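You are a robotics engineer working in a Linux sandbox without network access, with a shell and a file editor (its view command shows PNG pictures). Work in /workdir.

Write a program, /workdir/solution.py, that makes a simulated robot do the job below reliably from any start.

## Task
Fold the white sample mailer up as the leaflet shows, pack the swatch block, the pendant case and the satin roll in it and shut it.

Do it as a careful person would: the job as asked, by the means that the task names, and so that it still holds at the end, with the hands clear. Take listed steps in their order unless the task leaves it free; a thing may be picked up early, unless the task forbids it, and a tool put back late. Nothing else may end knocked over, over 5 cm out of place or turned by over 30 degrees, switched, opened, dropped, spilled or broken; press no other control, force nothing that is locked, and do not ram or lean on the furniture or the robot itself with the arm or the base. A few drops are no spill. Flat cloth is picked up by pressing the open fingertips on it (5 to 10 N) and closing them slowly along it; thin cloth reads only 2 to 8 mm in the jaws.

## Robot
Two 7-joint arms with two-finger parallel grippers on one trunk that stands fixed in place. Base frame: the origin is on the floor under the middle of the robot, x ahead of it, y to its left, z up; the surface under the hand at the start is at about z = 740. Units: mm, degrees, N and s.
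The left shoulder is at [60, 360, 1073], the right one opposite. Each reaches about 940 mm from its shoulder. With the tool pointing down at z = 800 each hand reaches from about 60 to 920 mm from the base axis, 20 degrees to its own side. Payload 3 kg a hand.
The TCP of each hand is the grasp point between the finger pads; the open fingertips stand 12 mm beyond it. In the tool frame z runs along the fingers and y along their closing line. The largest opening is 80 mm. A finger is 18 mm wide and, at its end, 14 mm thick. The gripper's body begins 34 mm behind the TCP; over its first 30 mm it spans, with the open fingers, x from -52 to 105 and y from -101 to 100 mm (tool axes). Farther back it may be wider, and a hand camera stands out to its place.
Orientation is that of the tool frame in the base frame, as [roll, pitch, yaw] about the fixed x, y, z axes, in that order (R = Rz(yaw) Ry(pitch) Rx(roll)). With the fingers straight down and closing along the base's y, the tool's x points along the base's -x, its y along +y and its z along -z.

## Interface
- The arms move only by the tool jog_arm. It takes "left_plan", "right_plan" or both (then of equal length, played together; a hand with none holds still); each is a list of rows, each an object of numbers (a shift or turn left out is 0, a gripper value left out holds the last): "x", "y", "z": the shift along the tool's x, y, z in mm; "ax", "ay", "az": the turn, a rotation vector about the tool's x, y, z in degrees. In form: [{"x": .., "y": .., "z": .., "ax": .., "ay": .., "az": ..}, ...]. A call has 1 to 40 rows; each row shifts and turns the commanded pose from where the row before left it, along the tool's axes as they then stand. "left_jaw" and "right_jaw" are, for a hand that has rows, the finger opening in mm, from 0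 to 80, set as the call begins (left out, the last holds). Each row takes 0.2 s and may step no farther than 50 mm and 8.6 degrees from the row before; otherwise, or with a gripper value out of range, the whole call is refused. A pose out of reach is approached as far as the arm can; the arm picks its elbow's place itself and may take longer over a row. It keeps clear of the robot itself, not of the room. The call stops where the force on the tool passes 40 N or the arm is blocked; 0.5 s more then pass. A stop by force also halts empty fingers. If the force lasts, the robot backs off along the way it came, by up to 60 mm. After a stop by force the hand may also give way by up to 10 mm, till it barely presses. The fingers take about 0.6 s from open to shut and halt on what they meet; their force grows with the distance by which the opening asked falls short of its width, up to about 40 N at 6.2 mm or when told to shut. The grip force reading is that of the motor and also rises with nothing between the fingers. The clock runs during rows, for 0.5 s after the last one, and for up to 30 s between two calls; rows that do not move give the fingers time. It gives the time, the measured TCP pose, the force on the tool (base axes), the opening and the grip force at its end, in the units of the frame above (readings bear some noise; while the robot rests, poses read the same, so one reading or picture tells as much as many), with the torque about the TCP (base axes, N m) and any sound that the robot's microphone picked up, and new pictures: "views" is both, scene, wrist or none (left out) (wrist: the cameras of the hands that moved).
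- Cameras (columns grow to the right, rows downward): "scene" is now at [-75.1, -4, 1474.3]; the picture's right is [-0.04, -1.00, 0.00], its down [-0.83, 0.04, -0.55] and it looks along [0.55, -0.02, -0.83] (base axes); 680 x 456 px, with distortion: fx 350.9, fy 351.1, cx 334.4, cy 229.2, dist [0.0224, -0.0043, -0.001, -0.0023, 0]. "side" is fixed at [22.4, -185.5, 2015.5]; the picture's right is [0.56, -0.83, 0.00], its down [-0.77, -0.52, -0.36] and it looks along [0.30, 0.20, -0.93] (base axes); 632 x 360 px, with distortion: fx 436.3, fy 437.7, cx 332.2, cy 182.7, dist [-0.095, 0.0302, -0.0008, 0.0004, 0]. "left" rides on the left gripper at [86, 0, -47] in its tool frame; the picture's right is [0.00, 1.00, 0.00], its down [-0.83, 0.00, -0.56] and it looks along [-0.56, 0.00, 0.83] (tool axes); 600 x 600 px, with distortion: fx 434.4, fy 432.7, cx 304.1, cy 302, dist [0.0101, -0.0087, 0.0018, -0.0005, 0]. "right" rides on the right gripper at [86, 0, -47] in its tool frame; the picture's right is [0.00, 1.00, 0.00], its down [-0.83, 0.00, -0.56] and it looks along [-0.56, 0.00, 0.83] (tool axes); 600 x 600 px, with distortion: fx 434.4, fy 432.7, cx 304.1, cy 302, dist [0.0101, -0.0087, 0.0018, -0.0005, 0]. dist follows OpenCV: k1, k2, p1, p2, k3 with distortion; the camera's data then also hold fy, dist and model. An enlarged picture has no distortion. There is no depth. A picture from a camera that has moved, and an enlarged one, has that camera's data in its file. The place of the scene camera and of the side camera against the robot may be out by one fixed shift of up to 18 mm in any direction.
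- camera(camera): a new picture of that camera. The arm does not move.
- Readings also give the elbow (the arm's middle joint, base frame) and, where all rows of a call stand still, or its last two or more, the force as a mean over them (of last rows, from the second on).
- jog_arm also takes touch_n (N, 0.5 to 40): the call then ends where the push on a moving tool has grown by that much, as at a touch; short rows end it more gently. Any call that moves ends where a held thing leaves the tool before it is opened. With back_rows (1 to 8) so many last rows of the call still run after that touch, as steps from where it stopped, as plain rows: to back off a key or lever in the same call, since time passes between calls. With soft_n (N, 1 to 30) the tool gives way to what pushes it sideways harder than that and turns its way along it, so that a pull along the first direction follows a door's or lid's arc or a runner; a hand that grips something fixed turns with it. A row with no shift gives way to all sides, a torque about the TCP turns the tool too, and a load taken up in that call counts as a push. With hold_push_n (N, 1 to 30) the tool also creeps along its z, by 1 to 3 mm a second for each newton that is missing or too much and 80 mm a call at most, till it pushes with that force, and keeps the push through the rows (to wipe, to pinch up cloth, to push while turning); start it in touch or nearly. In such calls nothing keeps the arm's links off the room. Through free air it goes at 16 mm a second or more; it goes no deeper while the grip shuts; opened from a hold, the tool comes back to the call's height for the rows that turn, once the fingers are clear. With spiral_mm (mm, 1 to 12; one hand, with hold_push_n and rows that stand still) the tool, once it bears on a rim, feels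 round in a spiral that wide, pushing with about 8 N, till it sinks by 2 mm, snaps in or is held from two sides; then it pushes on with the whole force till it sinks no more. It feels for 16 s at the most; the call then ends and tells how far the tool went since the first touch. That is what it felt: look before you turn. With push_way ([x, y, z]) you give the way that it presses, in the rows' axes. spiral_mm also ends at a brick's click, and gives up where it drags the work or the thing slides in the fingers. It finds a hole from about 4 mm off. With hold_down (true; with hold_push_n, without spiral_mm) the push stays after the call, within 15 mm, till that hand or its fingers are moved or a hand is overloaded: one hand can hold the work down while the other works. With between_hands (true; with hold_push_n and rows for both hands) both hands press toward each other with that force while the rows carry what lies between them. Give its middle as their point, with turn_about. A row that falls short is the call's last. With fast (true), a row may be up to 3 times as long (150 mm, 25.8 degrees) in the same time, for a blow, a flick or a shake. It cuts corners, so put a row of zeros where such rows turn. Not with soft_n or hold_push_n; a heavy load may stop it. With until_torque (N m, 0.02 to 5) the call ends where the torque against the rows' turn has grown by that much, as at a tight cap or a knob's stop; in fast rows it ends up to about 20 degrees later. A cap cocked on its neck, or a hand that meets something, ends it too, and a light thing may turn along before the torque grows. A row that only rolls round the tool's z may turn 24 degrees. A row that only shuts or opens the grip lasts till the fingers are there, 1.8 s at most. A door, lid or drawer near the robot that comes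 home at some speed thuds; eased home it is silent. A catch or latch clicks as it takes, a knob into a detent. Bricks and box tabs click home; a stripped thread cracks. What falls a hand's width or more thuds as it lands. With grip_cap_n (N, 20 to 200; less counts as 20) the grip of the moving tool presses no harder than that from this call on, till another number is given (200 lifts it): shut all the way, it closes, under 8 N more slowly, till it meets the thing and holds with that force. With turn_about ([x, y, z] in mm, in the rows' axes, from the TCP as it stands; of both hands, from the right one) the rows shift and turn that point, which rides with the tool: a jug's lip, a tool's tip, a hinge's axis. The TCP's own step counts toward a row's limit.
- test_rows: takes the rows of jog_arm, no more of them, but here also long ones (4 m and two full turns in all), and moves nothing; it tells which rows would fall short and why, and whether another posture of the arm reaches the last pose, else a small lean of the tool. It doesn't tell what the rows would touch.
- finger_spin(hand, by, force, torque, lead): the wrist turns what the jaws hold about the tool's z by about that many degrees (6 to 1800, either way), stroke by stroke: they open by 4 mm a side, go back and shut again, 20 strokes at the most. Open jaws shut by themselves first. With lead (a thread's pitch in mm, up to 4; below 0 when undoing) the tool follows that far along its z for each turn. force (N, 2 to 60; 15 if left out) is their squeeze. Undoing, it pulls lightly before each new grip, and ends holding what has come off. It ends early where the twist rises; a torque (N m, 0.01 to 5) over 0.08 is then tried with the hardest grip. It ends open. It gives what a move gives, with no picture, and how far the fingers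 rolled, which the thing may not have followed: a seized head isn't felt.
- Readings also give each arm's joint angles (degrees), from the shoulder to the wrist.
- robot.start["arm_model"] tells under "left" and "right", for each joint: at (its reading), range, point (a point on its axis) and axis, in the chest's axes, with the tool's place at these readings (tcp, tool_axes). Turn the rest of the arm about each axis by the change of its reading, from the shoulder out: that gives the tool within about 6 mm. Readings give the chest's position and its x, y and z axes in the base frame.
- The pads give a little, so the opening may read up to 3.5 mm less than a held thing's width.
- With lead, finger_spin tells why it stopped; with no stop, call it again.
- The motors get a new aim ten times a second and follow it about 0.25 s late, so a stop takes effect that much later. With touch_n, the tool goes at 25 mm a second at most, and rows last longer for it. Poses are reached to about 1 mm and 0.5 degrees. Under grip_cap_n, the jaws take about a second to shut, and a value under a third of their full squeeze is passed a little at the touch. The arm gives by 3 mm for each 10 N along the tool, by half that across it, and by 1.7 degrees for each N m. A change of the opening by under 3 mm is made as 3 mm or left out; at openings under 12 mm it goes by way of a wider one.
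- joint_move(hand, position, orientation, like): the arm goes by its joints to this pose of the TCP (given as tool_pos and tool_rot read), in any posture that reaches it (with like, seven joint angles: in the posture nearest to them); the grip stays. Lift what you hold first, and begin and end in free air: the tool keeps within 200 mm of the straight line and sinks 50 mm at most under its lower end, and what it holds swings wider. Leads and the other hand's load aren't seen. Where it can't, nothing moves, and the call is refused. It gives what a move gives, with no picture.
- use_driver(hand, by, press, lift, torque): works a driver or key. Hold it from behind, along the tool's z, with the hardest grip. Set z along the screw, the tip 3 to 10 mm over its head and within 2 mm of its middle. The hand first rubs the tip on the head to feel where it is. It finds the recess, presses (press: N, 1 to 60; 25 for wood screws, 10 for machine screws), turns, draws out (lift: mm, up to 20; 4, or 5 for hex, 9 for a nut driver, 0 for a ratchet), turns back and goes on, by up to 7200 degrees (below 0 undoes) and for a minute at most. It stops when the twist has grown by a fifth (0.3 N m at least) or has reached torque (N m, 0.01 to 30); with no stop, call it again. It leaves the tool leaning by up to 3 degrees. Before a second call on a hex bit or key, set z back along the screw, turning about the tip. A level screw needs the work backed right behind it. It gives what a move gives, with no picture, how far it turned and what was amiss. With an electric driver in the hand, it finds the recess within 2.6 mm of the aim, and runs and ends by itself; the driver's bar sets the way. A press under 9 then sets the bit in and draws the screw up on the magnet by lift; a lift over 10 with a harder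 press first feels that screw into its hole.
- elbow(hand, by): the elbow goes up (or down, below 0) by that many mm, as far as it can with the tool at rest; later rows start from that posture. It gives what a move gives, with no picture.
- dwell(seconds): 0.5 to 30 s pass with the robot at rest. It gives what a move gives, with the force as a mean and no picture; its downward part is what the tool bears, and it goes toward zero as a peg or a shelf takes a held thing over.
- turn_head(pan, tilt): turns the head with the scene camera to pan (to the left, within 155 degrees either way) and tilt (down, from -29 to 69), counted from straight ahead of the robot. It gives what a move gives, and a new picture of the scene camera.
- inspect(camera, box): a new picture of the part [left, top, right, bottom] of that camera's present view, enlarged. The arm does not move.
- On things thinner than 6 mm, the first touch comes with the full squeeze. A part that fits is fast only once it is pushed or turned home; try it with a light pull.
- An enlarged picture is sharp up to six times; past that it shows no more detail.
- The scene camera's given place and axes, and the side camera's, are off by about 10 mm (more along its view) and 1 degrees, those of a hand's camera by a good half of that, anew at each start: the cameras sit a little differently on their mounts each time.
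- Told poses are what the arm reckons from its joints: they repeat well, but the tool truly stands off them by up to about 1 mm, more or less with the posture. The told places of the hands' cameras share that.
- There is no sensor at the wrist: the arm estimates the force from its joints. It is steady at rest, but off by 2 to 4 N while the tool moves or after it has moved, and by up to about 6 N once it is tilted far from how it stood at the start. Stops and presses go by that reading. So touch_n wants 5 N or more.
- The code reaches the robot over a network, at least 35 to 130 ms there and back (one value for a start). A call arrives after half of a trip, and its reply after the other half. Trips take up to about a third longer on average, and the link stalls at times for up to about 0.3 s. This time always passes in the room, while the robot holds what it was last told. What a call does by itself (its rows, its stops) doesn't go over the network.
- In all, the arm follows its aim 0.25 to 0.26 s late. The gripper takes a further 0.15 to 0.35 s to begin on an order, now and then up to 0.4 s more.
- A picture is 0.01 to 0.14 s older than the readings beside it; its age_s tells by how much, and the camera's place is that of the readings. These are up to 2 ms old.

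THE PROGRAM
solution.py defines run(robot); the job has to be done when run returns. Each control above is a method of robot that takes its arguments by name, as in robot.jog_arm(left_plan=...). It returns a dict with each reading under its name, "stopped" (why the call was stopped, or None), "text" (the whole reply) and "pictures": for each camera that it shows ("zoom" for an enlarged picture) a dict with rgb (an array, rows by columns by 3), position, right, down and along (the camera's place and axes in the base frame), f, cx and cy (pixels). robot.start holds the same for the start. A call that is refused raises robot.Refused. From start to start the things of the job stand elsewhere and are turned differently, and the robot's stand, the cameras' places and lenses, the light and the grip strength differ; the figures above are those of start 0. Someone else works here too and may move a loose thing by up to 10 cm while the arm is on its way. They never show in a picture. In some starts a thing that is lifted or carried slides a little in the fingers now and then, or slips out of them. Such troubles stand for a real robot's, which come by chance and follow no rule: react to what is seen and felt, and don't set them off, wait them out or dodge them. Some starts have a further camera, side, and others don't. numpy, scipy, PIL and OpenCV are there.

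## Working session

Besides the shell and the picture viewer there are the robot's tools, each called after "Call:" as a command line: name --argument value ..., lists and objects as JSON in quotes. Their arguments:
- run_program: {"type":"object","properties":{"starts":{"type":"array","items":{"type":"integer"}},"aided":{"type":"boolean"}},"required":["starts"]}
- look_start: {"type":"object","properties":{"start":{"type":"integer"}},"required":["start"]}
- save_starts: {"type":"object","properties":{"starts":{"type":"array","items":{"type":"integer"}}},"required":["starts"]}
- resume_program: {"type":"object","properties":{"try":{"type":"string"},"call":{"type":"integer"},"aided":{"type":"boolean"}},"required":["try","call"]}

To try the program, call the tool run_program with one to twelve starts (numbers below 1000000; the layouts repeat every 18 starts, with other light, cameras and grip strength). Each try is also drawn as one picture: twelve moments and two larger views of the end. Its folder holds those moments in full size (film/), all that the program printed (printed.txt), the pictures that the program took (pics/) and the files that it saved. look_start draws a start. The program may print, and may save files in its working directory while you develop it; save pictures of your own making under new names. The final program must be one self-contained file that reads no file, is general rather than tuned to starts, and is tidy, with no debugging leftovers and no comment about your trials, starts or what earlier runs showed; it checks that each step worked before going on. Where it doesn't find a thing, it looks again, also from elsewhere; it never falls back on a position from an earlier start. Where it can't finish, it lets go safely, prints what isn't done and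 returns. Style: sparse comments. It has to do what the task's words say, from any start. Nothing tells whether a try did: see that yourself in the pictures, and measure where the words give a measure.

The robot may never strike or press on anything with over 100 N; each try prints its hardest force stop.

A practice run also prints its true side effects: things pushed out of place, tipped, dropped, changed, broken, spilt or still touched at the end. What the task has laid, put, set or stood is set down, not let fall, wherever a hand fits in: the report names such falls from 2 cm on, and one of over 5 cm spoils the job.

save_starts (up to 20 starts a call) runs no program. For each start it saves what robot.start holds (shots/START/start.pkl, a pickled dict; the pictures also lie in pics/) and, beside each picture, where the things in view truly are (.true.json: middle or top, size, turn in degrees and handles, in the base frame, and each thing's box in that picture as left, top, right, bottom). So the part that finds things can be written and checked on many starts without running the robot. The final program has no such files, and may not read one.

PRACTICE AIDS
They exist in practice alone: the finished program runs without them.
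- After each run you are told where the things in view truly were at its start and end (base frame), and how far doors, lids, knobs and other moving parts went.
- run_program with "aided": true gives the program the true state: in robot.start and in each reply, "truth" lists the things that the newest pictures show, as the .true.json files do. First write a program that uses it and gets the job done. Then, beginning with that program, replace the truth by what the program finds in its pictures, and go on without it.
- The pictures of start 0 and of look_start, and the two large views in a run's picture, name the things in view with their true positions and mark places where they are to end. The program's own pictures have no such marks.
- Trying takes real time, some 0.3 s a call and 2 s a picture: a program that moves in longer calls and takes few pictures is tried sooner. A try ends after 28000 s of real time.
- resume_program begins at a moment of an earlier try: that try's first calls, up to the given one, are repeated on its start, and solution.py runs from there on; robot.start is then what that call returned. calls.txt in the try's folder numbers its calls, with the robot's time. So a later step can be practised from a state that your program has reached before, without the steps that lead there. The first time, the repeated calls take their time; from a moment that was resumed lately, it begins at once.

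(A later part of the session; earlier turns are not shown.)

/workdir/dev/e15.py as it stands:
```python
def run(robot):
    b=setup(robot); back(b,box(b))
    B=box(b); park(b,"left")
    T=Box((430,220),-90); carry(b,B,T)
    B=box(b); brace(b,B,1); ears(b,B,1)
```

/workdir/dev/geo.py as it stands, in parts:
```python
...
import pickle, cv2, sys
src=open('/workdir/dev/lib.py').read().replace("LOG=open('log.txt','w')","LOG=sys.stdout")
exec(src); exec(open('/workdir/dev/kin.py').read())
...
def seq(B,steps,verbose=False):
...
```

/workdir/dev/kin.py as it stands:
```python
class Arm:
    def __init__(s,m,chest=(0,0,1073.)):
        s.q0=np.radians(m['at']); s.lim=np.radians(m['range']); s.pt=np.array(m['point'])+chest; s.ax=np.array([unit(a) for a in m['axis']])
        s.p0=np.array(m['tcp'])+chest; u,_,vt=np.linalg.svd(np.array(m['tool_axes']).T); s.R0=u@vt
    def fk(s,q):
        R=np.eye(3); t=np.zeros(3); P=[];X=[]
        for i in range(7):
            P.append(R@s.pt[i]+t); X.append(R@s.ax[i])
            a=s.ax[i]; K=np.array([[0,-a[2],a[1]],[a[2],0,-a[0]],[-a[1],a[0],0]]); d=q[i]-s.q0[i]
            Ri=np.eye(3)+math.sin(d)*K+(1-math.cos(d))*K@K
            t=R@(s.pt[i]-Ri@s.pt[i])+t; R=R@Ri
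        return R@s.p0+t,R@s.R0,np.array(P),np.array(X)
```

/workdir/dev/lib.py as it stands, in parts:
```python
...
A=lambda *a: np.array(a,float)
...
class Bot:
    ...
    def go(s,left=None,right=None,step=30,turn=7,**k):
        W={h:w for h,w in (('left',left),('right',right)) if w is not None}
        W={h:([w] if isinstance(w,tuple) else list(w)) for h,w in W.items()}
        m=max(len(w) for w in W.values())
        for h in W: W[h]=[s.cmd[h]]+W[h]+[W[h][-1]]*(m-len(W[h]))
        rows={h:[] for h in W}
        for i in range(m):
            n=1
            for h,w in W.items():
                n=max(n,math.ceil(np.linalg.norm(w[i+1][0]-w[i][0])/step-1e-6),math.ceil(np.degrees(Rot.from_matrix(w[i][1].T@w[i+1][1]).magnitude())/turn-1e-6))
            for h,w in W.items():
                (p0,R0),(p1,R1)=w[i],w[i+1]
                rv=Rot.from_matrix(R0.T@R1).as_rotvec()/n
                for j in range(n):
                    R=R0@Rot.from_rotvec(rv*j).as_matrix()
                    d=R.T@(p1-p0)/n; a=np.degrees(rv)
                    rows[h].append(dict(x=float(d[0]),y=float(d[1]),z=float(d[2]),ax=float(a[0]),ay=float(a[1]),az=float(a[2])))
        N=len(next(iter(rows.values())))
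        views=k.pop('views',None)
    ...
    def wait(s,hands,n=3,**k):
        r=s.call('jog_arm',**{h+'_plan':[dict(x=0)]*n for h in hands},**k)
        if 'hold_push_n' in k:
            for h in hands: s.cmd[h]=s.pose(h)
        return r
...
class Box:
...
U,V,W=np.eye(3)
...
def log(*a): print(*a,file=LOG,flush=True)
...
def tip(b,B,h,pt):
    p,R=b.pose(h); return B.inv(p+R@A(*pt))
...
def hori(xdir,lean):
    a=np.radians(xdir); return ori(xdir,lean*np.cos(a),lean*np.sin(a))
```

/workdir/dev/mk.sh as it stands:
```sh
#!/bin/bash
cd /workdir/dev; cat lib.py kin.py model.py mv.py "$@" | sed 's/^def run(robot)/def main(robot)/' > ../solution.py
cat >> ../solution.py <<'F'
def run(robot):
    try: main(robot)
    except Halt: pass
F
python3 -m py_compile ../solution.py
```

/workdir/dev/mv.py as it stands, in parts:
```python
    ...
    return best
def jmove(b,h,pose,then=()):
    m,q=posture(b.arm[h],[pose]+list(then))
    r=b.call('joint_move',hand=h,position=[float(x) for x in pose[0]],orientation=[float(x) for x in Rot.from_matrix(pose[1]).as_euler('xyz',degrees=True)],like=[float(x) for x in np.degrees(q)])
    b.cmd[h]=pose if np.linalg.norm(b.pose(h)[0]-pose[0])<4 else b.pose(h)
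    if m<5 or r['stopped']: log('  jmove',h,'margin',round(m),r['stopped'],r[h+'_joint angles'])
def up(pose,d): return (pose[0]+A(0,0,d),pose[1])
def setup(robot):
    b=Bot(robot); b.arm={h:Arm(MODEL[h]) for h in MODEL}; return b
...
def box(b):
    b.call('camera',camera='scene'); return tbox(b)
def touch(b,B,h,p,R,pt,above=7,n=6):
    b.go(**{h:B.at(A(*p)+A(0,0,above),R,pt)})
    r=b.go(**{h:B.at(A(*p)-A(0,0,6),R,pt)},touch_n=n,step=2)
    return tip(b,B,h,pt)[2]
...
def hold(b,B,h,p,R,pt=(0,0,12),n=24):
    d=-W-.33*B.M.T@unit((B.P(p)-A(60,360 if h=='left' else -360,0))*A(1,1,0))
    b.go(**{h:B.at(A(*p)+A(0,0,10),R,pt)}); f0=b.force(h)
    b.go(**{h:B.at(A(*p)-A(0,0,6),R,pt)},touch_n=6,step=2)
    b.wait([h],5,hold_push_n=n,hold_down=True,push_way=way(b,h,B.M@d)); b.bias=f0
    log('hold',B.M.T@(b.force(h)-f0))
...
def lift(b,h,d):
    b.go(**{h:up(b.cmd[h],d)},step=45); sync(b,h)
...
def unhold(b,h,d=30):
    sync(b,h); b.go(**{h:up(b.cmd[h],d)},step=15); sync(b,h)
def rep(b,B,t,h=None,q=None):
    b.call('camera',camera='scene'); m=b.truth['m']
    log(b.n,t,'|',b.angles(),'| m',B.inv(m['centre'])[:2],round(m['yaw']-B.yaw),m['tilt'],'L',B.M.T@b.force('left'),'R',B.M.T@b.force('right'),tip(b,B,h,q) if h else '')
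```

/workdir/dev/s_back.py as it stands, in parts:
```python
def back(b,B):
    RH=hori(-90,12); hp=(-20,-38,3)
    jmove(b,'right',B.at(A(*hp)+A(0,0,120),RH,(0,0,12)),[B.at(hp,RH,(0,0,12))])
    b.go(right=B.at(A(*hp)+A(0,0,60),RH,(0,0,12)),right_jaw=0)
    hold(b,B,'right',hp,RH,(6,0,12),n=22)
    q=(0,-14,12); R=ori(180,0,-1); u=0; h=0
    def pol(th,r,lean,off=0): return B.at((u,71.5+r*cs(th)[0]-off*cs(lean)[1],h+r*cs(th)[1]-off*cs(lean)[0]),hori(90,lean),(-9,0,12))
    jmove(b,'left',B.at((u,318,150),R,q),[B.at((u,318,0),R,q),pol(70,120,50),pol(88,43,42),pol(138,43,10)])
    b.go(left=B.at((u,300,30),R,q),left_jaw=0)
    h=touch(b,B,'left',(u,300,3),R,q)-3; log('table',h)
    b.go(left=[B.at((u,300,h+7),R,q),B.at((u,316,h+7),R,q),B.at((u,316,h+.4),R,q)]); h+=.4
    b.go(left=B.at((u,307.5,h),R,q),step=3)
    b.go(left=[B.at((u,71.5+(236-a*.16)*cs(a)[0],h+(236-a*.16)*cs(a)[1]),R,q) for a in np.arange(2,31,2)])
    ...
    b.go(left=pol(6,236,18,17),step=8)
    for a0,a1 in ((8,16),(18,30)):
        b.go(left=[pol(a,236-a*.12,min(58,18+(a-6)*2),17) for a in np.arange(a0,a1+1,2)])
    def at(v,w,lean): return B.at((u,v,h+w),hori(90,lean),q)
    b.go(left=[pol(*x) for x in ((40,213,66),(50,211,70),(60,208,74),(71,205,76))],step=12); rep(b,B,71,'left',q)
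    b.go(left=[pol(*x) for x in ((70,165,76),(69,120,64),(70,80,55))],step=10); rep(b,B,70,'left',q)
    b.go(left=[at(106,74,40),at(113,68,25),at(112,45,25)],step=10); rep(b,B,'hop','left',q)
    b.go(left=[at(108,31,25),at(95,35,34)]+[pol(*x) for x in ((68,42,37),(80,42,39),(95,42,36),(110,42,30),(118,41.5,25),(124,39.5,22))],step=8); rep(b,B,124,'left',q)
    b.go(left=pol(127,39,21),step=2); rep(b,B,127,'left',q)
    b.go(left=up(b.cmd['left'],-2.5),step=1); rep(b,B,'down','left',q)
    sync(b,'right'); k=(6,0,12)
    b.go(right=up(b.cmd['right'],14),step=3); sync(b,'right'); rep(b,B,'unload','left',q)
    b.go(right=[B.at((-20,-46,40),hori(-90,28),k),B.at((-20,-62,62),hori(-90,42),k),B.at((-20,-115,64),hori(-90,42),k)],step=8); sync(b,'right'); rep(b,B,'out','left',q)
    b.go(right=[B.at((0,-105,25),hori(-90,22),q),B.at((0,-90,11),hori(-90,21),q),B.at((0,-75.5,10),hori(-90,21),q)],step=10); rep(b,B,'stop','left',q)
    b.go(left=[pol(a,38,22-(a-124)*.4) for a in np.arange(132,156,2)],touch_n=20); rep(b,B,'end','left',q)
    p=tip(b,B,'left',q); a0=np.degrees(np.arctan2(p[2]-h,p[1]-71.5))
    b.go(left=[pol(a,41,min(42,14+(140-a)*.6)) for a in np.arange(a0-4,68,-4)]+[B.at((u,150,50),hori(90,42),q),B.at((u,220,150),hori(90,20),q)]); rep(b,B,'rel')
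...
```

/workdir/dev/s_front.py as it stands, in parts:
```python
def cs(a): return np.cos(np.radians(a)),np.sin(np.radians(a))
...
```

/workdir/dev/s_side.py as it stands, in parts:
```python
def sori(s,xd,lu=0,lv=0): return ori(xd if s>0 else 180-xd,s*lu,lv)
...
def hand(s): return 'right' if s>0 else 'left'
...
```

Call:
resume_program --try "027_start3" --call 31 --aided true

```text
start 3: the program crashed; ended at 141 s after 59 calls; force stops 0; side effects: none; picture: runs/036_start3/film.png
truly, at the start (base frame, mm): white sample mailer middle [355.0, 95.0, 741.0], turned -101.0 degrees; swatch block middle [497.0, -161.0, 758.0], turned 12.0 degrees; white sample mailer inside top [359.0, 94.0, 743.0], turned -101.0 degrees; pendant case middle [510.0, -245.0, 758.0], turned 5.0 degrees; satin roll middle [522.0, -329.0, 758.0], turned 9.0 degrees; white sample mailer back wall middle [452.0, 76.0, 741.0], turned to -0.0 degrees (shut 90.0, open 0.0); mailing box lid middle [797.0, -336.0, 900.0], turned to 25.8 degrees (shut 0.0, open 125.0); white sample mailer lid middle [546.0, 58.0, 741.0], turned to 0.0 degrees (shut 90.0, open 0.0); white sample mailer left lid wing middle [572.0, 172.0, 741.0], turned to 0.0 degrees (shut 90.0, open 0.0); white sample mailer left back ear middle [477.0, 211.0, 741.0], turned to 0.0 degrees (shut 90.0, open 0.0); white sample mailer right lid wing middle [527.0, -57.0, 741.0], turned to 0.0 degrees (shut 90.0, open 0.0); white sample mailer right back ear middle [424.0, -58.0, 741.0], turned to 0.0 degrees (shut 90.0, open 0.0); white sample mailer tuck flap middle [637.0, 40.0, 741.0], turned to 0.0 degrees (shut 90.0, open 0.0); white sample mailer left outer wall middle [381.0, 228.0, 741.0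], turned to 0.0 degrees (shut 90.0, open 0.0); white sample mailer right outer wall middle [329.0, -37.0, 741.0], turned to 0.0 degrees (shut 90.0, open 0.0); white sample mailer left wall top middle [387.0, 257.0, 741.0], turned to 0.0 degrees (shut 90.0, open 0.0)
truly, at the end (base frame, mm): white sample mailer middle [429.0, 139.0, 741.0], turned -13.0 degrees; swatch block middle [497.0, -161.0, 758.0], turned 12.0 degrees; white sample mailer inside top [430.0, 143.0, 743.0], turned -13.0 degrees; pendant case middle [510.0, -245.0, 758.0], turned 5.0 degrees; satin roll middle [522.0, -329.0, 758.0], turned 9.0 degrees; white sample mailer left lid wing middle [340.0, 273.0, 861.0], turned to 0.1 degrees (shut 90.0, open 0.0); white sample mailer left back ear middle [314.0, 248.0, 765.0], turned to -1.2 degrees (shut 90.0, open 0.0); white sample mailer left outer wall middle [297.0, 170.0, 742.0], turned to 0.1 degrees (shut 90.0, open 0.0); white sample mailer lid middle [454.0, 246.0, 858.0], turned to -0.2 degrees (shut 90.0, open 0.0); white sample mailer back wall middle [447.0, 217.0, 767.0], turned to 72.0 degrees (shut 90.0, open 0.0); white sample mailer left wall top middle [268.0, 177.0, 742.0], turned to -0.0 degrees (shut 90.0, open 0.0); white sample mailer left inner wall middle [240.0, 183.0, 742.0], turned to -0.0 degrees (shut 90.0, open 0.0); white sample mailer left front ear middle [274.0, 79.0, 753.0], turned to -0.1 degrees (shut 90.0, open 0.0); white sample mailer tuck flap middle [460.0, 275.0, 946.0], turned to -0.5 degrees (shut 90.0, open 0.0); white sample mailer front wall middle [407.0, 47.0, 754.0], turned to 28.3 degrees (shut 90.0, open 0.0); white sample mailer right lid wing middle [567.0, 221.0, 861.0], turned to 0.2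 degrees (shut 90.0, open 0.0)
truly, parts that move: white sample mailer back wall turns from 90 (shut) to 0 (open) degrees: -0 at the start, -0 to 136.6 on the way, 72 at the end; mailing box lid turns from 0 (shut) to 125 (open) degrees: 25.8 at the start, 25.8 to 25.8 on the way, 25.8 at the end; white sample mailer lid turns from 90 (shut) to 0 (open) degrees: 0 at the start, -16 to 26.2 on the way, -0.2 at the end; white sample mailer left lid wing turns from 90 (shut) to 0 (open) degrees: 0 at the start, 0 to 0.1 on the way, 0.1 at the end; white sample mailer left back ear turns from 90 (shut) to 0 (open) degrees: 0 at the start, -4.5 to 0.1 on the way, -1.2 at the end; white sample mailer right lid wing turns from 90 (shut) to 0 (open) degrees: 0 at the start, 0 to 0.2 on the way, 0.2 at the end; white sample mailer right back ear turns from 90 (shut) to 0 (open) degrees: 0 at the start, -4.5 to 0.3 on the way, -1.2 at the end; white sample mailer tuck flap turns from 90 (shut) to 0 (open) degrees: 0 at the start, -0.5 to 4.4 on the way, -0.5 at the end
Traceback (most recent call last):
  File "solution.py", line 274, in run
    try: main(robot)
         ~~~~^^^^^^^
  File "solution.py", line 272, in main
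    B=box(b); brace(b,B,1); ears(b,B,1)
              ~~~~~^^^^^^^
  File "solution.py", line 257, in brace
    jmove(b,h,B.at((-s*130,-20,150),R,q),[B.at(p,R,q)])
    ~~~~~^^^^^^^^^^^^^^^^^^^^^^^^^^^^^^^^^^^^^^^^^^^^^^
  File "solution.py", line 146, in jmove
    r=b.call('joint_move',hand=h,position=[float(x) for x in pose[0]],orientation=[float(x) for x in Rot.from_matrix(pose[1]).as_euler('xyz',degrees=True)],like=[float(x) for x in np.degrees(q)])
  File "solution.py", line 30, in call
    return s.note(getattr(s.r,name)(**k))
                  ~~~~~~~~~~~~~~~~~^^^^^
Refused: it found no way there; nothing moved
```

```bash
cd /workdir; d=$(ls -d runs/* | tail -1); cat $d/log.txt
```

```text
hold [ 0.   2.7 24. ]
table 0.1815965775707582
16 off | F=76 lid=7 | m [ 0.3 -1. ] 0 0 L [-0.8 -1.2  1.1] R [-0.3 -0.8 24.2] [ -0.3 313.2  39.6]
22 71 | B=52 F=76 lid=25 tuck=2 | m [ 0.3 -1. ] 0 0 L [0.4 4.3 2.9] R [-0.1 -0.4 24.1] [  0.1 137.5 192.7]
24 70 | B=63 F=76 lid=17 | m [ 0.3 -1. ] 0 0 L [0.4 4.3 1.1] R [-0.7 -0.7 24.9] [ 0.5 99.6 74.1]
26 hop | B=65 F=76 lid=22 | m [ 0.3 -1. ] 0 0 L [0.2 1.5 1.9] R [-0.3 -1.2 24.9] [  1.3 111.6  44.9]
28 124 | B=123 F=76 lid=-9 | m [ 0.3 -1. ] 0 0 L [-0.8  5.7  7.3] R [-0.2  0.3 24. ] [ 1.5 50.4 34. ]
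30 127 | B=126 F=76 lid=-12 | m [ 0.3 -1. ] 0 0 L [-0.8  7.   8.3] R [-0.  -0.3 24.4] [ 1.6 49.3 33.1]
32 down | B=129 F=76 lid=-16 | m [ 0.3 -1. ] 0 0 L [-0.9  4.6 12.1] R [-0.3 -0.1 24.2] [ 1.3 47.8 31.6]
34 unload | B=126 F=76 lid=-14 | m [-0.2 -3.2] 0 0 L [-0.9  4.7  9.4] R [ 0.4 -0.2 -1.2] [ 1.5 47.8 30.6]
36 out | B=102 F=76 lid=4 | m [ -0.4 -21.8] 0 0 L [-1.2  1.1  1.3] R [-1.2  0.6  0.7] [ 1.2 47.  27.6]
38 stop | B=131 F=6 | m [ 7.8 -2.1] 1 0 L [-0.6  4.2  4.2] R [ 0.8 -2.   1.8] [ 1.4 47.6 28.5]
40 end | B=136 F=12 Lbe=-4 lid=-4 Rbe=-4 | m [ 7.9 -6.2] 1 0 L [-0.1  2.4  7.7] R [-0.7 -0.5  1.6] [ 2.7 40.8 25.9]
42 rel | B=75 F=16 | m [ 6.7 -9.6] 2 0 L [ 0.9 -0.9 -0.7] R [-1.1  1.   1.5] 
44 free | B=72 F=28 | m [  6.8 -29.2] 2 0 L [ 1.1 -1.   0.3] R [-0.3  0.7 -1.7] [ -0.1 220.7 146.8]
53 grip | B=72 F=28 | m [0. 0.] 0 0 L [-0.2  1.1  0.7] R [-1.3 -0.6 -0.2] 
gap 0.0 21.3
57 moved | B=72 F=28 | m [81. -1.] 77 0 L [-0.5 -0.2  1.4] R [ 1.1  0.1 -0.2] 
```

```bash
cd /workdir; python3 - <<'E'
s=open('dev/s_back.py').read()
s=s.replace("""    RH=hori(-90,12); hp=(-20,-38,3)
""","""    RH=hori(-90,25); hp=(-20,-44,3); k=(6,0,12)
""").replace("""    b.go(right=B.at(A(*hp)+A(0,0,60),RH,(0,0,12)),right_jaw=0)
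""","""    b.go(right=[B.at((-20,-25,80),RH,k),B.at((-20,-32,20),RH,k)],right_jaw=0)
""")
s=s[:s.index("    b.go(left=pol(127,39,21)")]+"""    b.go(left=[pol(a,40,22-(a-124)*.4) for a in np.arange(126,150,2)],touch_n=10); rep(b,B,'end','left',q)
    p=tip(b,B,'left',q); a0=np.degrees(np.arctan2(p[2]-h,p[1]-71.5))
    b.go(left=[pol(a,41,min(42,14+(140-a)*.6)) for a in np.arange(a0-4,68,-4)]+[B.at((u,150,50),hori(90,42),q),B.at((u,220,150),hori(90,20),q)]); rep(b,B,'rel')
    unhold(b,'right',14); b.go(right=[B.at((-20,-32,20),RH,k),B.at((-20,-25,80),RH,k),B.at((-20,-60,120),RH,k)]); rep(b,B,'free','left',q)
"""
open('dev/s_back.py','w').write(s)
s=open('dev/mv.py').read()
print(s[s.index('def jmove'):s.index('def up(')])
E
dev/mk.sh s_front.py s_back.py s_side.py e15.py
```

```text
def jmove(b,h,pose,then=()):
    m,q=posture(b.arm[h],[pose]+list(then))
    r=b.call('joint_move',hand=h,position=[float(x) for x in pose[0]],orientation=[float(x) for x in Rot.from_matrix(pose[1]).as_euler('xyz',degrees=True)],like=[float(x) for x in np.degrees(q)])
    b.cmd[h]=pose if np.linalg.norm(b.pose(h)[0]-pose[0])<4 else b.pose(h)
    if m<5 or r['stopped']: log('  jmove',h,'margin',round(m),r['stopped'],r[h+'_joint angles'])
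```

Call:
resume_program --try "027_start3" --call 31 --aided true

```text
start 3: the program ran to its end; ended at 174 s after 83 calls; force stops 0; side effects: sample mailer is still touched; picture: runs/037_start3/film.png
truly, at the start (base frame, mm): white sample mailer middle [355.0, 95.0, 741.0], turned -101.0 degrees; swatch block middle [497.0, -161.0, 758.0], turned 12.0 degrees; white sample mailer inside top [359.0, 94.0, 743.0], turned -101.0 degrees; pendant case middle [510.0, -245.0, 758.0], turned 5.0 degrees; satin roll middle [522.0, -329.0, 758.0], turned 9.0 degrees; white sample mailer back wall middle [452.0, 76.0, 741.0], turned to -0.0 degrees (shut 90.0, open 0.0); mailing box lid middle [797.0, -336.0, 900.0], turned to 25.8 degrees (shut 0.0, open 125.0); white sample mailer lid middle [546.0, 58.0, 741.0], turned to 0.0 degrees (shut 90.0, open 0.0); white sample mailer left lid wing middle [572.0, 172.0, 741.0], turned to 0.0 degrees (shut 90.0, open 0.0); white sample mailer left back ear middle [477.0, 211.0, 741.0], turned to 0.0 degrees (shut 90.0, open 0.0); white sample mailer right lid wing middle [527.0, -57.0, 741.0], turned to 0.0 degrees (shut 90.0, open 0.0); white sample mailer right back ear middle [424.0, -58.0, 741.0], turned to 0.0 degrees (shut 90.0, open 0.0); white sample mailer tuck flap middle [637.0, 40.0, 741.0], turned to 0.0 degrees (shut 90.0, open 0.0); white sample mailer left outer wall middle [381.0, 228.0, 741.0], turned to 0.0 degrees (shut 90.0, open 0.0); white sample mailer right outer wall middle [329.0, -37.0, 741.0], turned to 0.0 degrees (shut 90.0, open 0.0); white sample mailer left wall top middle [387.0, 257.0, 741.0], turned to 0.0 degrees (shut 90.0, open 0.0)
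truly, at the end (base frame, mm): white sample mailer middle [428.0, 221.0, 741.0], turned -90.0 degrees; swatch block middle [497.0, -161.0, 758.0], turned 12.0 degrees; white sample mailer inside top [432.0, 221.0, 743.0], turned -90.0 degrees; pendant case middle [510.0, -245.0, 758.0], turned 5.0 degrees; satin roll middle [522.0, -329.0, 758.0], turned 9.0 degrees; white sample mailer left outer wall middle [428.0, 356.0, 742.0], turned to 0.2 degrees (shut 90.0, open 0.0); white sample mailer left wall top middle [429.0, 386.0, 742.0], turned to -0.0 degrees (shut 90.0, open 0.0); white sample mailer right front ear middle [380.0, 115.0, 774.0], turned to 88.0 degrees (shut 90.0, open 0.0); white sample mailer right wall top middle [427.0, 56.0, 742.0], turned to 0.2 degrees (shut 90.0, open 0.0); white sample mailer right outer wall middle [427.0, 86.0, 742.0], turned to 0.1 degrees (shut 90.0, open 0.0); white sample mailer left front ear middle [350.0, 358.0, 766.0], turned to -0.9 degrees (shut 90.0, open 0.0); white sample mailer right inner wall middle [427.0, 27.0, 742.0], turned to -0.0 degrees (shut 90.0, open 0.0); white sample mailer left back ear middle [517.0, 357.0, 760.0], turned to -0.8 degrees (shut 90.0, open 0.0); white sample mailer left inner wall middle [429.0, 415.0, 742.0], turned to -0.0 degrees (shut 90.0, open 0.0); white sample mailer right back ear middle [493.0, 107.0, 781.0], turned to 74.2 degrees (shut 90.0, open 0.0); white sample mailer front wall middle [350.0, 221.0, 767.0], turned to 75.5 degrees (shut 90.0, open 0.0)
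truly, parts that move: white sample mailer back wall turns from 90 (shut) to 0 (open) degrees: -0 at the start, -0 to 133.5 on the way, 46.8 at the end; mailing box lid turns from 0 (shut) to 125 (open) degrees: 25.8 at the start, 25.8 to 25.8 on the way, 25.8 at the end; white sample mailer lid turns from 90 (shut) to 0 (open) degrees: 0 at the start, -6.4 to 22.2 on the way, -1 at the end; white sample mailer left lid wing turns from 90 (shut) to 0 (open) degrees: 0 at the start, 0 to 0.1 on the way, 0.1 at the end; white sample mailer left back ear turns from 90 (shut) to 0 (open) degrees: 0 at the start, -0.9 to 0.1 on the way, -0.8 at the end; white sample mailer right lid wing turns from 90 (shut) to 0 (open) degrees: 0 at the start, -0.8 to 0.2 on the way, -0.7 at the end; white sample mailer right back ear turns from 90 (shut) to 0 (open) degrees: 0 at the start, -0.9 to 157.7 on the way, 74.2 at the end; white sample mailer tuck flap turns from 90 (shut) to 0 (open) degrees: 0 at the start, -2.4 to 3.8 on the way, -2.4 at the end
```

```bash
cd /workdir; d=$(ls -d runs/* | tail -1); cat $d/log.txt
```

```text
hold [ 0.8  3.7 22.6]
table 0.23346594396809905
16 off | F=76 lid=5 | m [ 0.3 -1. ] 0 0 L [-1.1 -1.7  0.2] R [ 0.   0.  23.3] [ -0.3 313.1  40.1]
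22 71 | B=55 F=76 lid=21 | m [ 0.5 -1.9] 0 0 L [2.  2.4 2.1] R [-0.3 -1.9 24.2] [ -0.4 138.5 193.9]
24 70 | B=64 F=76 lid=13 | m [ 0.5 -1.9] 0 0 L [0.1 4.1 0.3] R [-0.4 -0.6 23.6] [ 0.2 99.6 75.3]
26 hop | B=65 F=76 lid=19 | m [ 0.5 -1.9] 0 0 L [-3.5  2.2  1.2] R [-0.  -1.9 24. ] [  0.8 113.2  46. ]
28 124 | B=121 F=76 lid=10 | m [ 0.5 -1.9] 0 0 L [-0.5  5.7  3.7] R [-0.3 -1.5 24.3] [ 0.3 50.8 35.1]
30 end | B=134 F=76 lid=-6 | m [ 0.5 -1.9] 0 0 L [-2.6  4.5  6. ] R [-0.  -1.  23.8] [ 0.2 43.8 29.9]
32 rel | B=67 F=76 tuck=-2 | m [ 0.5 -1.9] 0 0 L [-1.5 -0.1  0.6] R [ 0.1 -0.8 23.5] 
35 free | B=66 F=76 tuck=-2 | m [-0.2 -3.2] 0 0 L [-3.  -0.1  1. ] R [-0.1  0.2 -1. ] [  2.  218.  148.9]
44 grip | B=63 F=84 | m [ 0.3 -1. ] 0 0 L [-0.2  1.6  0.1] R [ 0.4 -0.5  3. ] 
gap 2.8 19.5
48 moved | B=60 F=76 | m [ 1. -1.] 0 0 L [-1.3  0.  -0.5] R [-0.7  0.8 -1.8] 
hold [ 1.8  5.2 21.8]
57 ear | B=57 F=76 | m [-1.  0.] 0 0 L [ 2.2  1.  24.6] R [ 0.3  0.1 -0.6] [166.2 114.   23.7]
59 5 | B=78 Rbe=37 | m [-2.  0.] 0 0 L [-0.7  1.9 23.6] R [ 8.2 -3.1 10.1] [153.9  53.1  28. ]
61 7 | F=76 Rbe=101 | m [-2.  1.] 1 0 L [-1.4  1.  24. ] R [ 1.4  1.8 -1.4] [112.1  24.6  15.8]
63 11 | B=41 F=76 Rbe=158 | m [-2.  1.] 1 0 L [-1.3  1.  24.2] R [ 2.9 -1.6 -0.7] [58.3 55.1 11.7]
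65 18 | F=76 Rbe=74 | m [-2.  1.] 1 0 L [-0.9  0.8 24.5] R [ 1.1 -0.4 -0.6] [108.1  23.4  75.1]
67 19 | F=76 Rbe=74 | m [-2.  1.] 1 0 L [-1.3  1.1 24.2] R [-0.4 -0.7 -0.6] [108.4  23.7  45.1]
69 20 | F=76 Rbe=74 | m [-2.  1.] 1 0 L [-1.4  1.4 24.1] R [-0.  -0.2 -1.5] [108.5  22.7  75.4]
71 ear | B=47 F=76 | m [-2.  1.] 1 0 L [ 1.2  0.7 26.5] R [ 1.  -0.  -1.5] [ 165.1 -113.6   23. ]
73 5 | B=47 F=90 Rfe=38 | m [-2.  1.] 1 0 L [ 0.1  0.7 26.4] R [ 0.4 -2.1 -1.6] [151.4 -53.4  22.1]
75 7 | F=91 Rbe=74 Rfe=107 | m [-3.  2.] 1 0 L [-0.4  1.2 25.1] R [2.1 1.1 0.4] [111.8 -24.1  15.8]
77 11 | B=47 F=68 Rfe=172 | m [-3.  2.] 1 0 L [-0.9  1.  25.7] R [ 0.9  2.2 -1.1] [ 58.6 -55.1  12.1]
79 18 | F=68 Rbe=74 Rfe=89 | m [-3.  1.] 1 0 L [-0.4  1.1 25.7] R [ 2.  -0.2 -1.2] [108.9 -23.9  75.1]
81 19 | F=80 Rbe=74 Rfe=89 | m [-2. -1.] 0 0 L [ 0.5 -1.4 26.7] R [0.1 7.6 8.3] [107.5 -18.4  51.3]
83 20 | F=76 Rbe=74 Rfe=88 | m [-2. -1.] 0 0 L [ 0.1 -1.2 25.9] R [ 0.5 -0.4 -1.8] [108.1 -23.8  75.2]
```

```bash
cd /workdir; cat > dev/t7.py <<'E'
exec(open('/workdir/dev/geo.py').read())
exec(open('/workdir/dev/s_side.py').read())
s=1
for c in ((430,220),(520,300),(430,300)):
  B=Box(c,-90)
  for hu,hl in ((-75,20),(-70,24),(-85,20)):
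    H=((s*hu,0,3),sori(s,-90,-hl),(0,s*14,12),0)
    R=sori(s,-90)
    a=dict(F=76,B=67,Rfe=88,Rbe=80)
    steps=[]
    for (u,w),g in (((218,1),60),((139,90),60),((65,61),60),((66,46),44),((85,28),10)):
        steps.append((a,{'left':H,'right':((s*u,0,w),R,(0,s*(g/2+14),12),g)}))
    print(c,hu,hl,seq(B,steps,c==(430,220) and hu==-75))
E
python3 dev/t7.py; tail -3 runs/037_start3/calls.txt
```

```text
    {'F': 76, 'B': 67, 'Rfe': 88, 'Rbe': 80}  l [ 10  20   3 150  73  19 -59] tab 16 body card 3 cam/F arm 83| r [ 36  29   3 137  -6  15  45] tab 19 fing card 16 fing/Ri arm 123| hh 144 body aa 178
    {'F': 76, 'B': 67, 'Rfe': 88, 'Rbe': 80}  l [ 13  20   0 150  74  20 -60] tab 16 body card 3 cam/F arm 83| r [ 46  21   1 129  -1  30  48] tab 108 fing card 53 fing/Rbe arm 128| hh 78 body aa 66
    {'F': 76, 'B': 67, 'Rfe': 88, 'Rbe': 80}  l [ 14  20  -1 150  75  20 -60] tab 16 body card 3 cam/F arm 83| r [ 53  31  -1 116   1  32  51] tab 79 fing card 34 fing/Rbe arm 107| hh -1 body aa 29
    {'F': 76, 'B': 67, 'Rfe': 88, 'Rbe': 80}  l [ 14  20  -1 150  75  21 -60] tab 16 body card 3 cam/F arm 83| r [ 55  34  -2 114   3  32  51] tab 64 fing card 17 fing/Rbe arm 102| hh -12 body aa 34
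    {'F': 76, 'B': 67, 'Rfe': 88, 'Rbe': 80}  l [ 14  20  -1 150  75  21 -60] tab 16 body card 3 cam/F arm 83| r [ 55  36  -3 114   4  30  50] tab 46 fing card 4 fing/Rfe arm 89| hh -8 body aa 36
(430, 220) -75 20 lim 24 aa 29 hh -12 card 3 tab 16 arm 83 liml 24 limr 37
(430, 220) -70 24 lim 24 aa 38 hh -9 card 2 tab 10 arm 82 liml 24 limr 37
(430, 220) -85 20 lim 24 aa 34 hh -4 card 4 tab 16 arm 83 liml 24 limr 37
(520, 300) -75 20 lim 37 aa 28 hh -12 card 3 tab 16 arm 83 liml 37 limr 46
(520, 300) -70 24 lim 38 aa 37 hh -9 card 2 tab 10 arm 82 liml 38 limr 46
(520, 300) -85 20 lim 37 aa 33 hh -4 card 4 tab 16 arm 83 liml 37 limr 46
(430, 300) -75 20 lim 23 aa 29 hh -12 card 3 tab 16 arm 83 liml 23 limr 48
(430, 300) -70 24 lim 24 aa 39 hh -9 card 2 tab 10 arm 79 liml 24 limr 48
(430, 300) -85 20 lim 23 aa 34 hh -4 card 4 tab 16 arm 83 liml 23 limr 48
112 172.3 s camera
113 173.5 s jog_arm
114 173.5 s camera
```

```bash
cd /workdir; cat >> dev/s_side.py <<'E'
def brace(b,B,s,first=True):
    h=hand(-s); R=sori(s,-90,-20); p=(-s*80,0,3); q=(0,s*14,12)
    if first: jmove(b,h,B.at((-s*130,-20,150),R,q),[B.at(p,R,q)])
    b.go(**{h:B.at((-s*80,0,70),R,q),h+'_jaw':0})
    hold(b,B,h,p,R,q,n=24)
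def erect(b,B,s):
    h=hand(s); R=sori(s,-90); q=(-9,0,12)
    b.go(**{h:[B.at((s*108,-30,110),R,q),B.at((s*80,-115,100),R,q)],h+'_jaw':0})
    b.go(**{h:[B.at((s*80,-115,40),R,q),B.at((s*80,-92,40),R,q)]})
    b.go(**{h:B.at((s*80,-76,42),R,q)},step=6); rep(b,B,'Fup')
    b.go(**{h:[B.at((s*80,-95,40),R,q)]},step=5)
    q=(9,0,12)
    b.go(**{h:[B.at((s*80,-115,100),R,q),B.at((s*180,-20,270),R,q),B.at((s*160,250,260),R,q),B.at((s*80,275,220),R,q),B.at((s*80,275,135),R,q)]},step=45); rep(b,B,'behind')
    arc=lambda a: B.at((s*80,71.5+239*cs(a)[0],239*cs(a)[1]-12),R,q)
    b.go(**{h:[arc(a) for a in range(40,93,4)]}); rep(b,B,'Bup')
    b.go(**{h:[arc(a) for a in range(90,59,-2)]}); rep(b,B,'Brel')
    b.go(**{h:[B.at((s*80,240,215),R,q),B.at((s*230,200,230),R,q),B.at((s*230,0,120),R,q)]},step=45); rep(b,B,'free')
def roll(b,B,s):
    h=hand(s); g=60
    def out(u,w,l=-1,g=g): return B.at((s*u,0,w+z),sori(s,-90,l),(0,s*(g/2+14),12))
    def inn(u,w,l,g): return B.at((s*u,0,w+z),sori(s,-90,l),(0,s*g/2,12))
    def go(P,tag=None,**k):
        b.go(**{h:P},**k)
        if tag is not None: rep(b,B,tag,h,(0,s*(g/2+14),12))
    z=0
    go(out(230,30),**{h+'_jaw':g})
    z=touch(b,B,h,(s*228,0,0),sori(s,-90,-1),(0,s*(g/2+14),12)); log('table',z)
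    go([out(228,7),out(226,7),out(226,.4)]); go(out(216,.4),'pre',step=3)
    arc=lambda a,r: out(108+r*cs(a)[0],.4+r*cs(a)[1])
    go([arc(a,108-a*.08) for a in range(2,27,2)],'lift')
    go([arc(a,112-a*.23) for a in range(24,5,-2)],'low')
    go([out(226,10),out(226,1.5)],'off')
    go([out(217,2),out(213,10),out(207,29),out(197,49)],'hook',step=8)
    go([out(176,72),out(158,84)],'h2',step=8)
    go([out(139,91),out(116,93)],'h3',step=8)
    go([out(91,88,4),out(71,76,8)],'h4',step=8)
    go([out(65,63,10)],'h5',step=6)
    go([inn(79,52,10,60),inn(80,46,10,60)],'h6',step=6)
    unhold(b,hand(-s)); b.go(**{hand(-s):B.at((-s*160,-20,150),sori(s,-90,-20),(0,s*14,12))}); rep(b,B,'unbraced')
    for g,u,w,l in ((48,80,46,8),(36,81,42,5),(26,85,36,2),(18,91.5,31,0),(10,99.5,29,0)):
        go([inn(u,w,l,g)]*2,g,**{h+'_jaw':g},grip_cap_n=20); log('gap',b.last[h+'_finger_gap'],b.last[h+'_grasp_force'])
    b.wait([h],4,**{h+'_jaw':40}); lift(b,h,60); rep(b,B,'done')
E
cat > dev/e16.py <<'E'
def run(robot):
    b=setup(robot); B=box(b); unhold(b,'left'); brace(b,B,1,False); B=box(b); erect(b,B,1); B=box(b); roll(b,B,1)
E
python3 - <<'E'
s=open('/workdir/dev/lib.py').read()
s=s.replace("n=1\n            for h,w in W.items():\n                n=max","n=1\n            for h,w in W.items():\n                n=max")
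E
dev/mk.sh s_front.py s_back.py s_side.py e16.py
```

```text
(no output)
```

Call:
resume_program --try "037_start3" --call 114 --aided true

```text
start 3: the program crashed; ended at 191 s after 13 calls; force stops 0; side effects: sample mailer is still touched; picture: runs/038_start3/film.png
truly, at the start (base frame, mm): white sample mailer middle [355.0, 95.0, 741.0], turned -101.0 degrees; swatch block middle [497.0, -161.0, 758.0], turned 12.0 degrees; white sample mailer inside top [359.0, 94.0, 743.0], turned -101.0 degrees; pendant case middle [510.0, -245.0, 758.0], turned 5.0 degrees; satin roll middle [522.0, -329.0, 758.0], turned 9.0 degrees; white sample mailer back wall middle [452.0, 76.0, 741.0], turned to -0.0 degrees (shut 90.0, open 0.0); mailing box lid middle [797.0, -336.0, 900.0], turned to 25.8 degrees (shut 0.0, open 125.0); white sample mailer lid middle [546.0, 58.0, 741.0], turned to 0.0 degrees (shut 90.0, open 0.0); white sample mailer left lid wing middle [572.0, 172.0, 741.0], turned to 0.0 degrees (shut 90.0, open 0.0); white sample mailer left back ear middle [477.0, 211.0, 741.0], turned to 0.0 degrees (shut 90.0, open 0.0); white sample mailer right lid wing middle [527.0, -57.0, 741.0], turned to 0.0 degrees (shut 90.0, open 0.0); white sample mailer right back ear middle [424.0, -58.0, 741.0], turned to 0.0 degrees (shut 90.0, open 0.0); white sample mailer tuck flap middle [637.0, 40.0, 741.0], turned to 0.0 degrees (shut 90.0, open 0.0); white sample mailer left outer wall middle [381.0, 228.0, 741.0], turned to 0.0 degrees (shut 90.0, open 0.0); white sample mailer right outer wall middle [329.0, -37.0, 741.0], turned to 0.0 degrees (shut 90.0, open 0.0); white sample mailer left wall top middle [387.0, 257.0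, 741.0], turned to 0.0 degrees (shut 90.0, open 0.0)
truly, at the end (base frame, mm): white sample mailer middle [428.0, 221.0, 741.0], turned -90.0 degrees; swatch block middle [497.0, -161.0, 758.0], turned 12.0 degrees; white sample mailer inside top [432.0, 221.0, 743.0], turned -90.0 degrees; pendant case middle [510.0, -245.0, 758.0], turned 5.0 degrees; satin roll middle [522.0, -329.0, 758.0], turned 9.0 degrees; white sample mailer left outer wall middle [428.0, 356.0, 742.0], turned to 0.2 degrees (shut 90.0, open 0.0); white sample mailer left wall top middle [428.0, 386.0, 742.0], turned to -0.0 degrees (shut 90.0, open 0.0); white sample mailer left front ear middle [350.0, 358.0, 766.0], turned to -0.9 degrees (shut 90.0, open 0.0); white sample mailer front wall middle [350.0, 221.0, 767.0], turned to 76.5 degrees (shut 90.0, open 0.0); white sample mailer left back ear middle [517.0, 357.0, 760.0], turned to -0.8 degrees (shut 90.0, open 0.0); white sample mailer back wall middle [517.0, 221.0, 761.0], turned to 47.6 degrees (shut 90.0, open 0.0); white sample mailer left inner wall middle [429.0, 415.0, 742.0], turned to -0.0 degrees (shut 90.0, open 0.0); white sample mailer tuck flap middle [647.0, 220.0, 898.0], turned to -2.3 degrees (shut 90.0, open 0.0); white sample mailer left lid wing middle [586.0, 337.0, 834.0], turned to 0.1 degrees (shut 90.0, open 0.0); white sample mailer right front ear middle [381.0, 115.0, 774.0], turned to 88.0 degrees (shut 90.0, open 0.0); white sample mailer lid middle [583.0, 220.0, 831.0], turned to -1.0 degrees (shut 90.0, open 0.0)
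truly, parts that move: white sample mailer back wall turns from 90 (shut) to 0 (open) degrees: -0 at the start, -0 to 133.5 on the way, 47.6 at the end; mailing box lid turns from 0 (shut) to 125 (open) degrees: 25.8 at the start, 25.8 to 25.8 on the way, 25.8 at the end; white sample mailer lid turns from 90 (shut) to 0 (open) degrees: 0 at the start, -6.4 to 22.2 on the way, -1 at the end; white sample mailer left lid wing turns from 90 (shut) to 0 (open) degrees: 0 at the start, 0 to 0.1 on the way, 0.1 at the end; white sample mailer left back ear turns from 90 (shut) to 0 (open) degrees: 0 at the start, -0.9 to 0.1 on the way, -0.8 at the end; white sample mailer right lid wing turns from 90 (shut) to 0 (open) degrees: 0 at the start, -0.8 to 0.2 on the way, -0.7 at the end; white sample mailer right back ear turns from 90 (shut) to 0 (open) degrees: 0 at the start, -0.9 to 157.7 on the way, 74.2 at the end; white sample mailer tuck flap turns from 90 (shut) to 0 (open) degrees: 0 at the start, -2.4 to 3.8 on the way, -2.3 at the end
Traceback (most recent call last):
  File "solution.py", line 307, in run
    try: main(robot)
         ~~~~^^^^^^^
  File "solution.py", line 305, in main
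    b=setup(robot); B=box(b); unhold(b,'left'); brace(b,B,1,False); B=box(b); erect(b,B,1); B=box(b); roll(b,B,1)
                                                                              ~~~~~^^^^^^^
  File "solution.py", line 274, in erect
    b.go(**{h:[B.at((s*80,-115,100),R,q),B.at((s*180,-20,270),R,q),B.at((s*160,250,260),R,q),B.at((s*80,275,220),R,q),B.at((s*80,275,135),R,q)]},step=45); rep(b,B,'behind')
    ~~~~^^^^^^^^^^^^^^^^^^^^^^^^^^^^^^^^^^^^^^^^^^^^^^^^^^^^^^^^^^^^^^^^^^^^^^^^^^^^^^^^^^^^^^^^^^^^^^^^^^^^^^^^^^^^^^^^^^^^^^^^^^^^^^^^^^^^^^^^^^^^^^^^^
  File "solution.py", line 65, in go
    if e>25: raise RuntimeError('short')
             ^^^^^^^^^^^^^^^^^^^^^^^^^^^
RuntimeError: short
```

```bash
cd /workdir; d=$(ls -d runs/* | tail -1); cat $d/log.txt
```

```text
hold [ 2.1  3.3 22.9]
11 Fup | B=48 F=89 Rfe=88 | m [0. 0.] 0 0 L [ 1.   1.9 24.5] R [ 0.3 -1.6 -1.7] 
  SHORT right 105.8 ['time: 190.8', 'right hand out of reach, approached as far as the arm can: row 16 (row 16: the arm is stretched; short by 5.0 mm and 0.0 degrees)']
```

```bash
cd /workdir; cat >> dev/s_side.py <<'E'
def erect(b,B,s):
    h=hand(s)
    for k in (1,-1):
        R=sori(s,-90,0,-14 if k>0 else 0); q=(k*6,0,12)
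        arc=lambda a,r: B.at((s*112,k*(71.5+r*cs(a)[0]),1.5+r*cs(a)[1]),R,q)
        b.go(**{h:[B.at((s*112,0,100),R,q),arc(100,90),arc(100,68)],h+'_jaw':0})
        b.go(**{h:[arc(a,66) for a in range(104,137,4)]},touch_n=10); rep(b,B,'up',h,q)
        b.go(**{h:[arc(a,66+(136-a)*.1) for a in range(133,111,-3)]+[arc(112,90)]}); rep(b,B,'rel')
    b.go(**{h:[B.at((s*230,0,100),R,q)]},step=45); rep(b,B,'free')
E
dev/mk.sh s_front.py s_back.py s_side.py e16.py
```

```text
(no output)
```

Call:
resume_program --try "037_start3" --call 114 --aided true

```text
start 3: the program crashed; ended at 182 s after 8 calls; force stops 0; side effects: sample mailer is still touched; picture: runs/039_start3/film.png
truly, at the start (base frame, mm): white sample mailer middle [355.0, 95.0, 741.0], turned -101.0 degrees; swatch block middle [497.0, -161.0, 758.0], turned 12.0 degrees; white sample mailer inside top [359.0, 94.0, 743.0], turned -101.0 degrees; pendant case middle [510.0, -245.0, 758.0], turned 5.0 degrees; satin roll middle [522.0, -329.0, 758.0], turned 9.0 degrees; white sample mailer back wall middle [452.0, 76.0, 741.0], turned to -0.0 degrees (shut 90.0, open 0.0); mailing box lid middle [797.0, -336.0, 900.0], turned to 25.8 degrees (shut 0.0, open 125.0); white sample mailer lid middle [546.0, 58.0, 741.0], turned to 0.0 degrees (shut 90.0, open 0.0); white sample mailer left lid wing middle [572.0, 172.0, 741.0], turned to 0.0 degrees (shut 90.0, open 0.0); white sample mailer left back ear middle [477.0, 211.0, 741.0], turned to 0.0 degrees (shut 90.0, open 0.0); white sample mailer right lid wing middle [527.0, -57.0, 741.0], turned to 0.0 degrees (shut 90.0, open 0.0); white sample mailer right back ear middle [424.0, -58.0, 741.0], turned to 0.0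 degrees (shut 90.0, open 0.0); white sample mailer tuck flap middle [637.0, 40.0, 741.0], turned to 0.0 degrees (shut 90.0, open 0.0); white sample mailer left outer wall middle [381.0, 228.0, 741.0], turned to 0.0 degrees (shut 90.0, open 0.0); white sample mailer right outer wall middle [329.0, -37.0, 741.0], turned to 0.0 degrees (shut 90.0, open 0.0); white sample mailer left wall top middle [387.0, 257.0, 741.0], turned to 0.0 degrees (shut 90.0, open 0.0)
truly, at the end (base frame, mm): white sample mailer middle [428.0, 221.0, 741.0], turned -90.0 degrees; swatch block middle [497.0, -161.0, 758.0], turned 12.0 degrees; white sample mailer inside top [432.0, 221.0, 743.0], turned -90.0 degrees; pendant case middle [510.0, -245.0, 758.0], turned 5.0 degrees; satin roll middle [522.0, -329.0, 758.0], turned 9.0 degrees; white sample mailer left outer wall middle [428.0, 356.0, 742.0], turned to 0.2 degrees (shut 90.0, open 0.0); white sample mailer right back ear middle [493.0, 107.0, 781.0], turned to 74.2 degrees (shut 90.0, open 0.0); white sample mailer left wall top middle [429.0, 386.0, 742.0], turned to -0.0 degrees (shut 90.0, open 0.0); white sample mailer left front ear middle [350.0, 358.0, 766.0], turned to -0.9 degrees (shut 90.0, open 0.0); white sample mailer front wall middle [350.0, 221.0, 767.0], turned to 75.5 degrees (shut 90.0, open 0.0); white sample mailer left back ear middle [517.0, 357.0, 760.0], turned to -0.8 degrees (shut 90.0, open 0.0); white sample mailer back wall middle [517.0, 220.0, 761.0], turned to 47.6 degrees (shut 90.0, open 0.0); white sample mailer right front ear middle [380.0, 115.0, 774.0], turned to 88.0 degrees (shut 90.0, open 0.0); white sample mailer right outer wall middle [427.0, 86.0, 742.0], turned to 0.1 degrees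 (shut 90.0, open 0.0); white sample mailer right lid wing middle [585.0, 104.0, 833.0], turned to -0.7 degrees (shut 90.0, open 0.0); white sample mailer left inner wall middle [429.0, 415.0, 742.0], turned to -0.0 degrees (shut 90.0, open 0.0)
truly, parts that move: white sample mailer back wall turns from 90 (shut) to 0 (open) degrees: -0 at the start, -0 to 47.6 on the way, 47.6 at the end; mailing box lid turns from 0 (shut) to 125 (open) degrees: 25.8 at the start, 25.8 to 25.8 on the way, 25.8 at the end; white sample mailer lid turns from 90 (shut) to 0 (open) degrees: 0 at the start, 0 to 0 on the way, 0 at the end; white sample mailer left lid wing turns from 90 (shut) to 0 (open) degrees: 0 at the start, 0 to 0 on the way, 0 at the end; white sample mailer left back ear turns from 90 (shut) to 0 (open) degrees: 0 at the start, -0.8 to 0 on the way, -0.8 at the end; white sample mailer right lid wing turns from 90 (shut) to 0 (open) degrees: 0 at the start, -0.7 to 0 on the way, -0.7 at the end; white sample mailer right back ear turns from 90 (shut) to 0 (open) degrees: 0 at the start, 0 to 74.2 on the way, 74.2 at the end; white sample mailer tuck flap turns from 90 (shut) to 0 (open) degrees: 0 at the start, 0 to 0 on the way, 0 at the end
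Traceback (most recent call last):
  File "solution.py", line 316, in run
    try: main(robot)
         ~~~~^^^^^^^
  File "solution.py", line 314, in main
    b=setup(robot); B=box(b); unhold(b,'left'); brace(b,B,1,False); B=box(b); erect(b,B,1); B=box(b); roll(b,B,1)
                                                                              ~~~~~^^^^^^^
  File "solution.py", line 309, in erect
    b.go(**{h:[B.at((s*112,0,100),R,q),arc(100,90),arc(100,68)],h+'_jaw':0})
    ~~~~^^^^^^^^^^^^^^^^^^^^^^^^^^^^^^^^^^^^^^^^^^^^^^^^^^^^^^^^^^^^^^^^^^^^
  File "solution.py", line 65, in go
    if e>25: raise RuntimeError('short')
             ^^^^^^^^^^^^^^^^^^^^^^^^^^^
RuntimeError: short
```

```bash
cd /workdir; d=$(ls -d runs/* | tail -1); cat $d/log.txt
```

```text
hold [ 2.1  3.3 22.9]
  SHORT right 33.0 ['time: 181.6', 'right hand out of reach, approached as far as the arm can: row 4 (row 4: the arm would meet the other arm; short by 19.0 mm and 0.0 degrees)']
```

```bash
cd /workdir; sed -i "s/if e>25: raise RuntimeError('short')/if e>25: s.halt()/" dev/lib.py; tail -4 runs/039_start3/calls.txt; cat > dev/t7.py <<'E'
exec(open('/workdir/dev/geo.py').read())
exec(open('/workdir/dev/s_side.py').read())
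s=1
cs=lambda a:(np.cos(np.radians(a)),np.sin(np.radians(a)))
for c in ((430,220),):
  B=Box(c,-90)
  for hu,hl,lu,lv in ((-80,20,0,-14),(-80,20,10,-14),(-80,20,10,-6),(-80,20,0,0)):
    H=((s*hu,0,3),sori(s,-90,-hl),(0,s*14,12),0)
    R=sori(s,-90,lu,lv)
    steps=[(dict(F=76,B=47,Rfe=88,Rbe=80),{'left':H,'right':((112,0,100),R,(6,0,12),0)})]
    for a,r,Bw in ((100,90,47),(100,68,47),(136,66,85)):
        steps.append((dict(F=76,B=Bw,Rfe=88,Rbe=80),{'left':H,'right':((s*112,71.5+r*cs(a)[0],1.5+r*cs(a)[1]),R,(6,0,12),0)}))
    print(c,hu,hl,lu,lv,seq(B,steps,lu==0 and lv==-14))
E
python3 dev/t7.py
```

```text
119 178.6 s jog_arm
120 180.2 s jog_arm
121 180.3 s camera
122 181.6 s jog_arm
    {'F': 76, 'B': 47, 'Rfe': 88, 'Rbe': 80}  l [  9  20   3 150  73  20 -60] tab 16 body card 3 cam/F arm 93| r [ 61  25  -9 123 -18  25  69] tab 116 fing card 60 fing/Rbe arm 157| hh 18 body aa 5
    {'F': 76, 'B': 47, 'Rfe': 88, 'Rbe': 80}  l [ 12  20   0 150  74  20 -60] tab 16 body card 3 cam/F arm 93| r [ 56  31  -8 115 -15  26  62] tab 107 fing card 34 fing/Rbe arm 134| hh 15 body aa 11
    {'F': 76, 'B': 47, 'Rfe': 88, 'Rbe': 80}  l [ 13  20  -1 150  74  21 -60] tab 16 body card 3 cam/F arm 93| r [ 57  34  -9 114 -14  24  62] tab 85 fing card 13 fing/Rbe arm 112| hh 10 body aa 28
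    {'F': 76, 'B': 85, 'Rfe': 88, 'Rbe': 80}  l [ 13  20  -1 150  74  21 -60] tab 16 body card 3 cam/F arm 17| r [ 62  34 -12 118 -13  20  65] tab 64 fing card 13 bbox/lid arm 55| hh -0 body aa 40
(430, 220) -80 20 0 -14 lim 24 aa 5 hh -0 card 3 tab 16 arm 17 liml 24 limr 50
(430, 220) -80 20 10 -14 lim 24 aa 21 hh 14 card 3 tab 16 arm 17 liml 24 limr 40
(430, 220) -80 20 10 -6 lim 24 aa 17 hh 15 card 3 tab 16 arm 17 liml 24 limr 48
(430, 220) -80 20 0 0 lim 24 aa 3 hh 1 card -3 tab 16 arm 17 liml 24 limr 58
```

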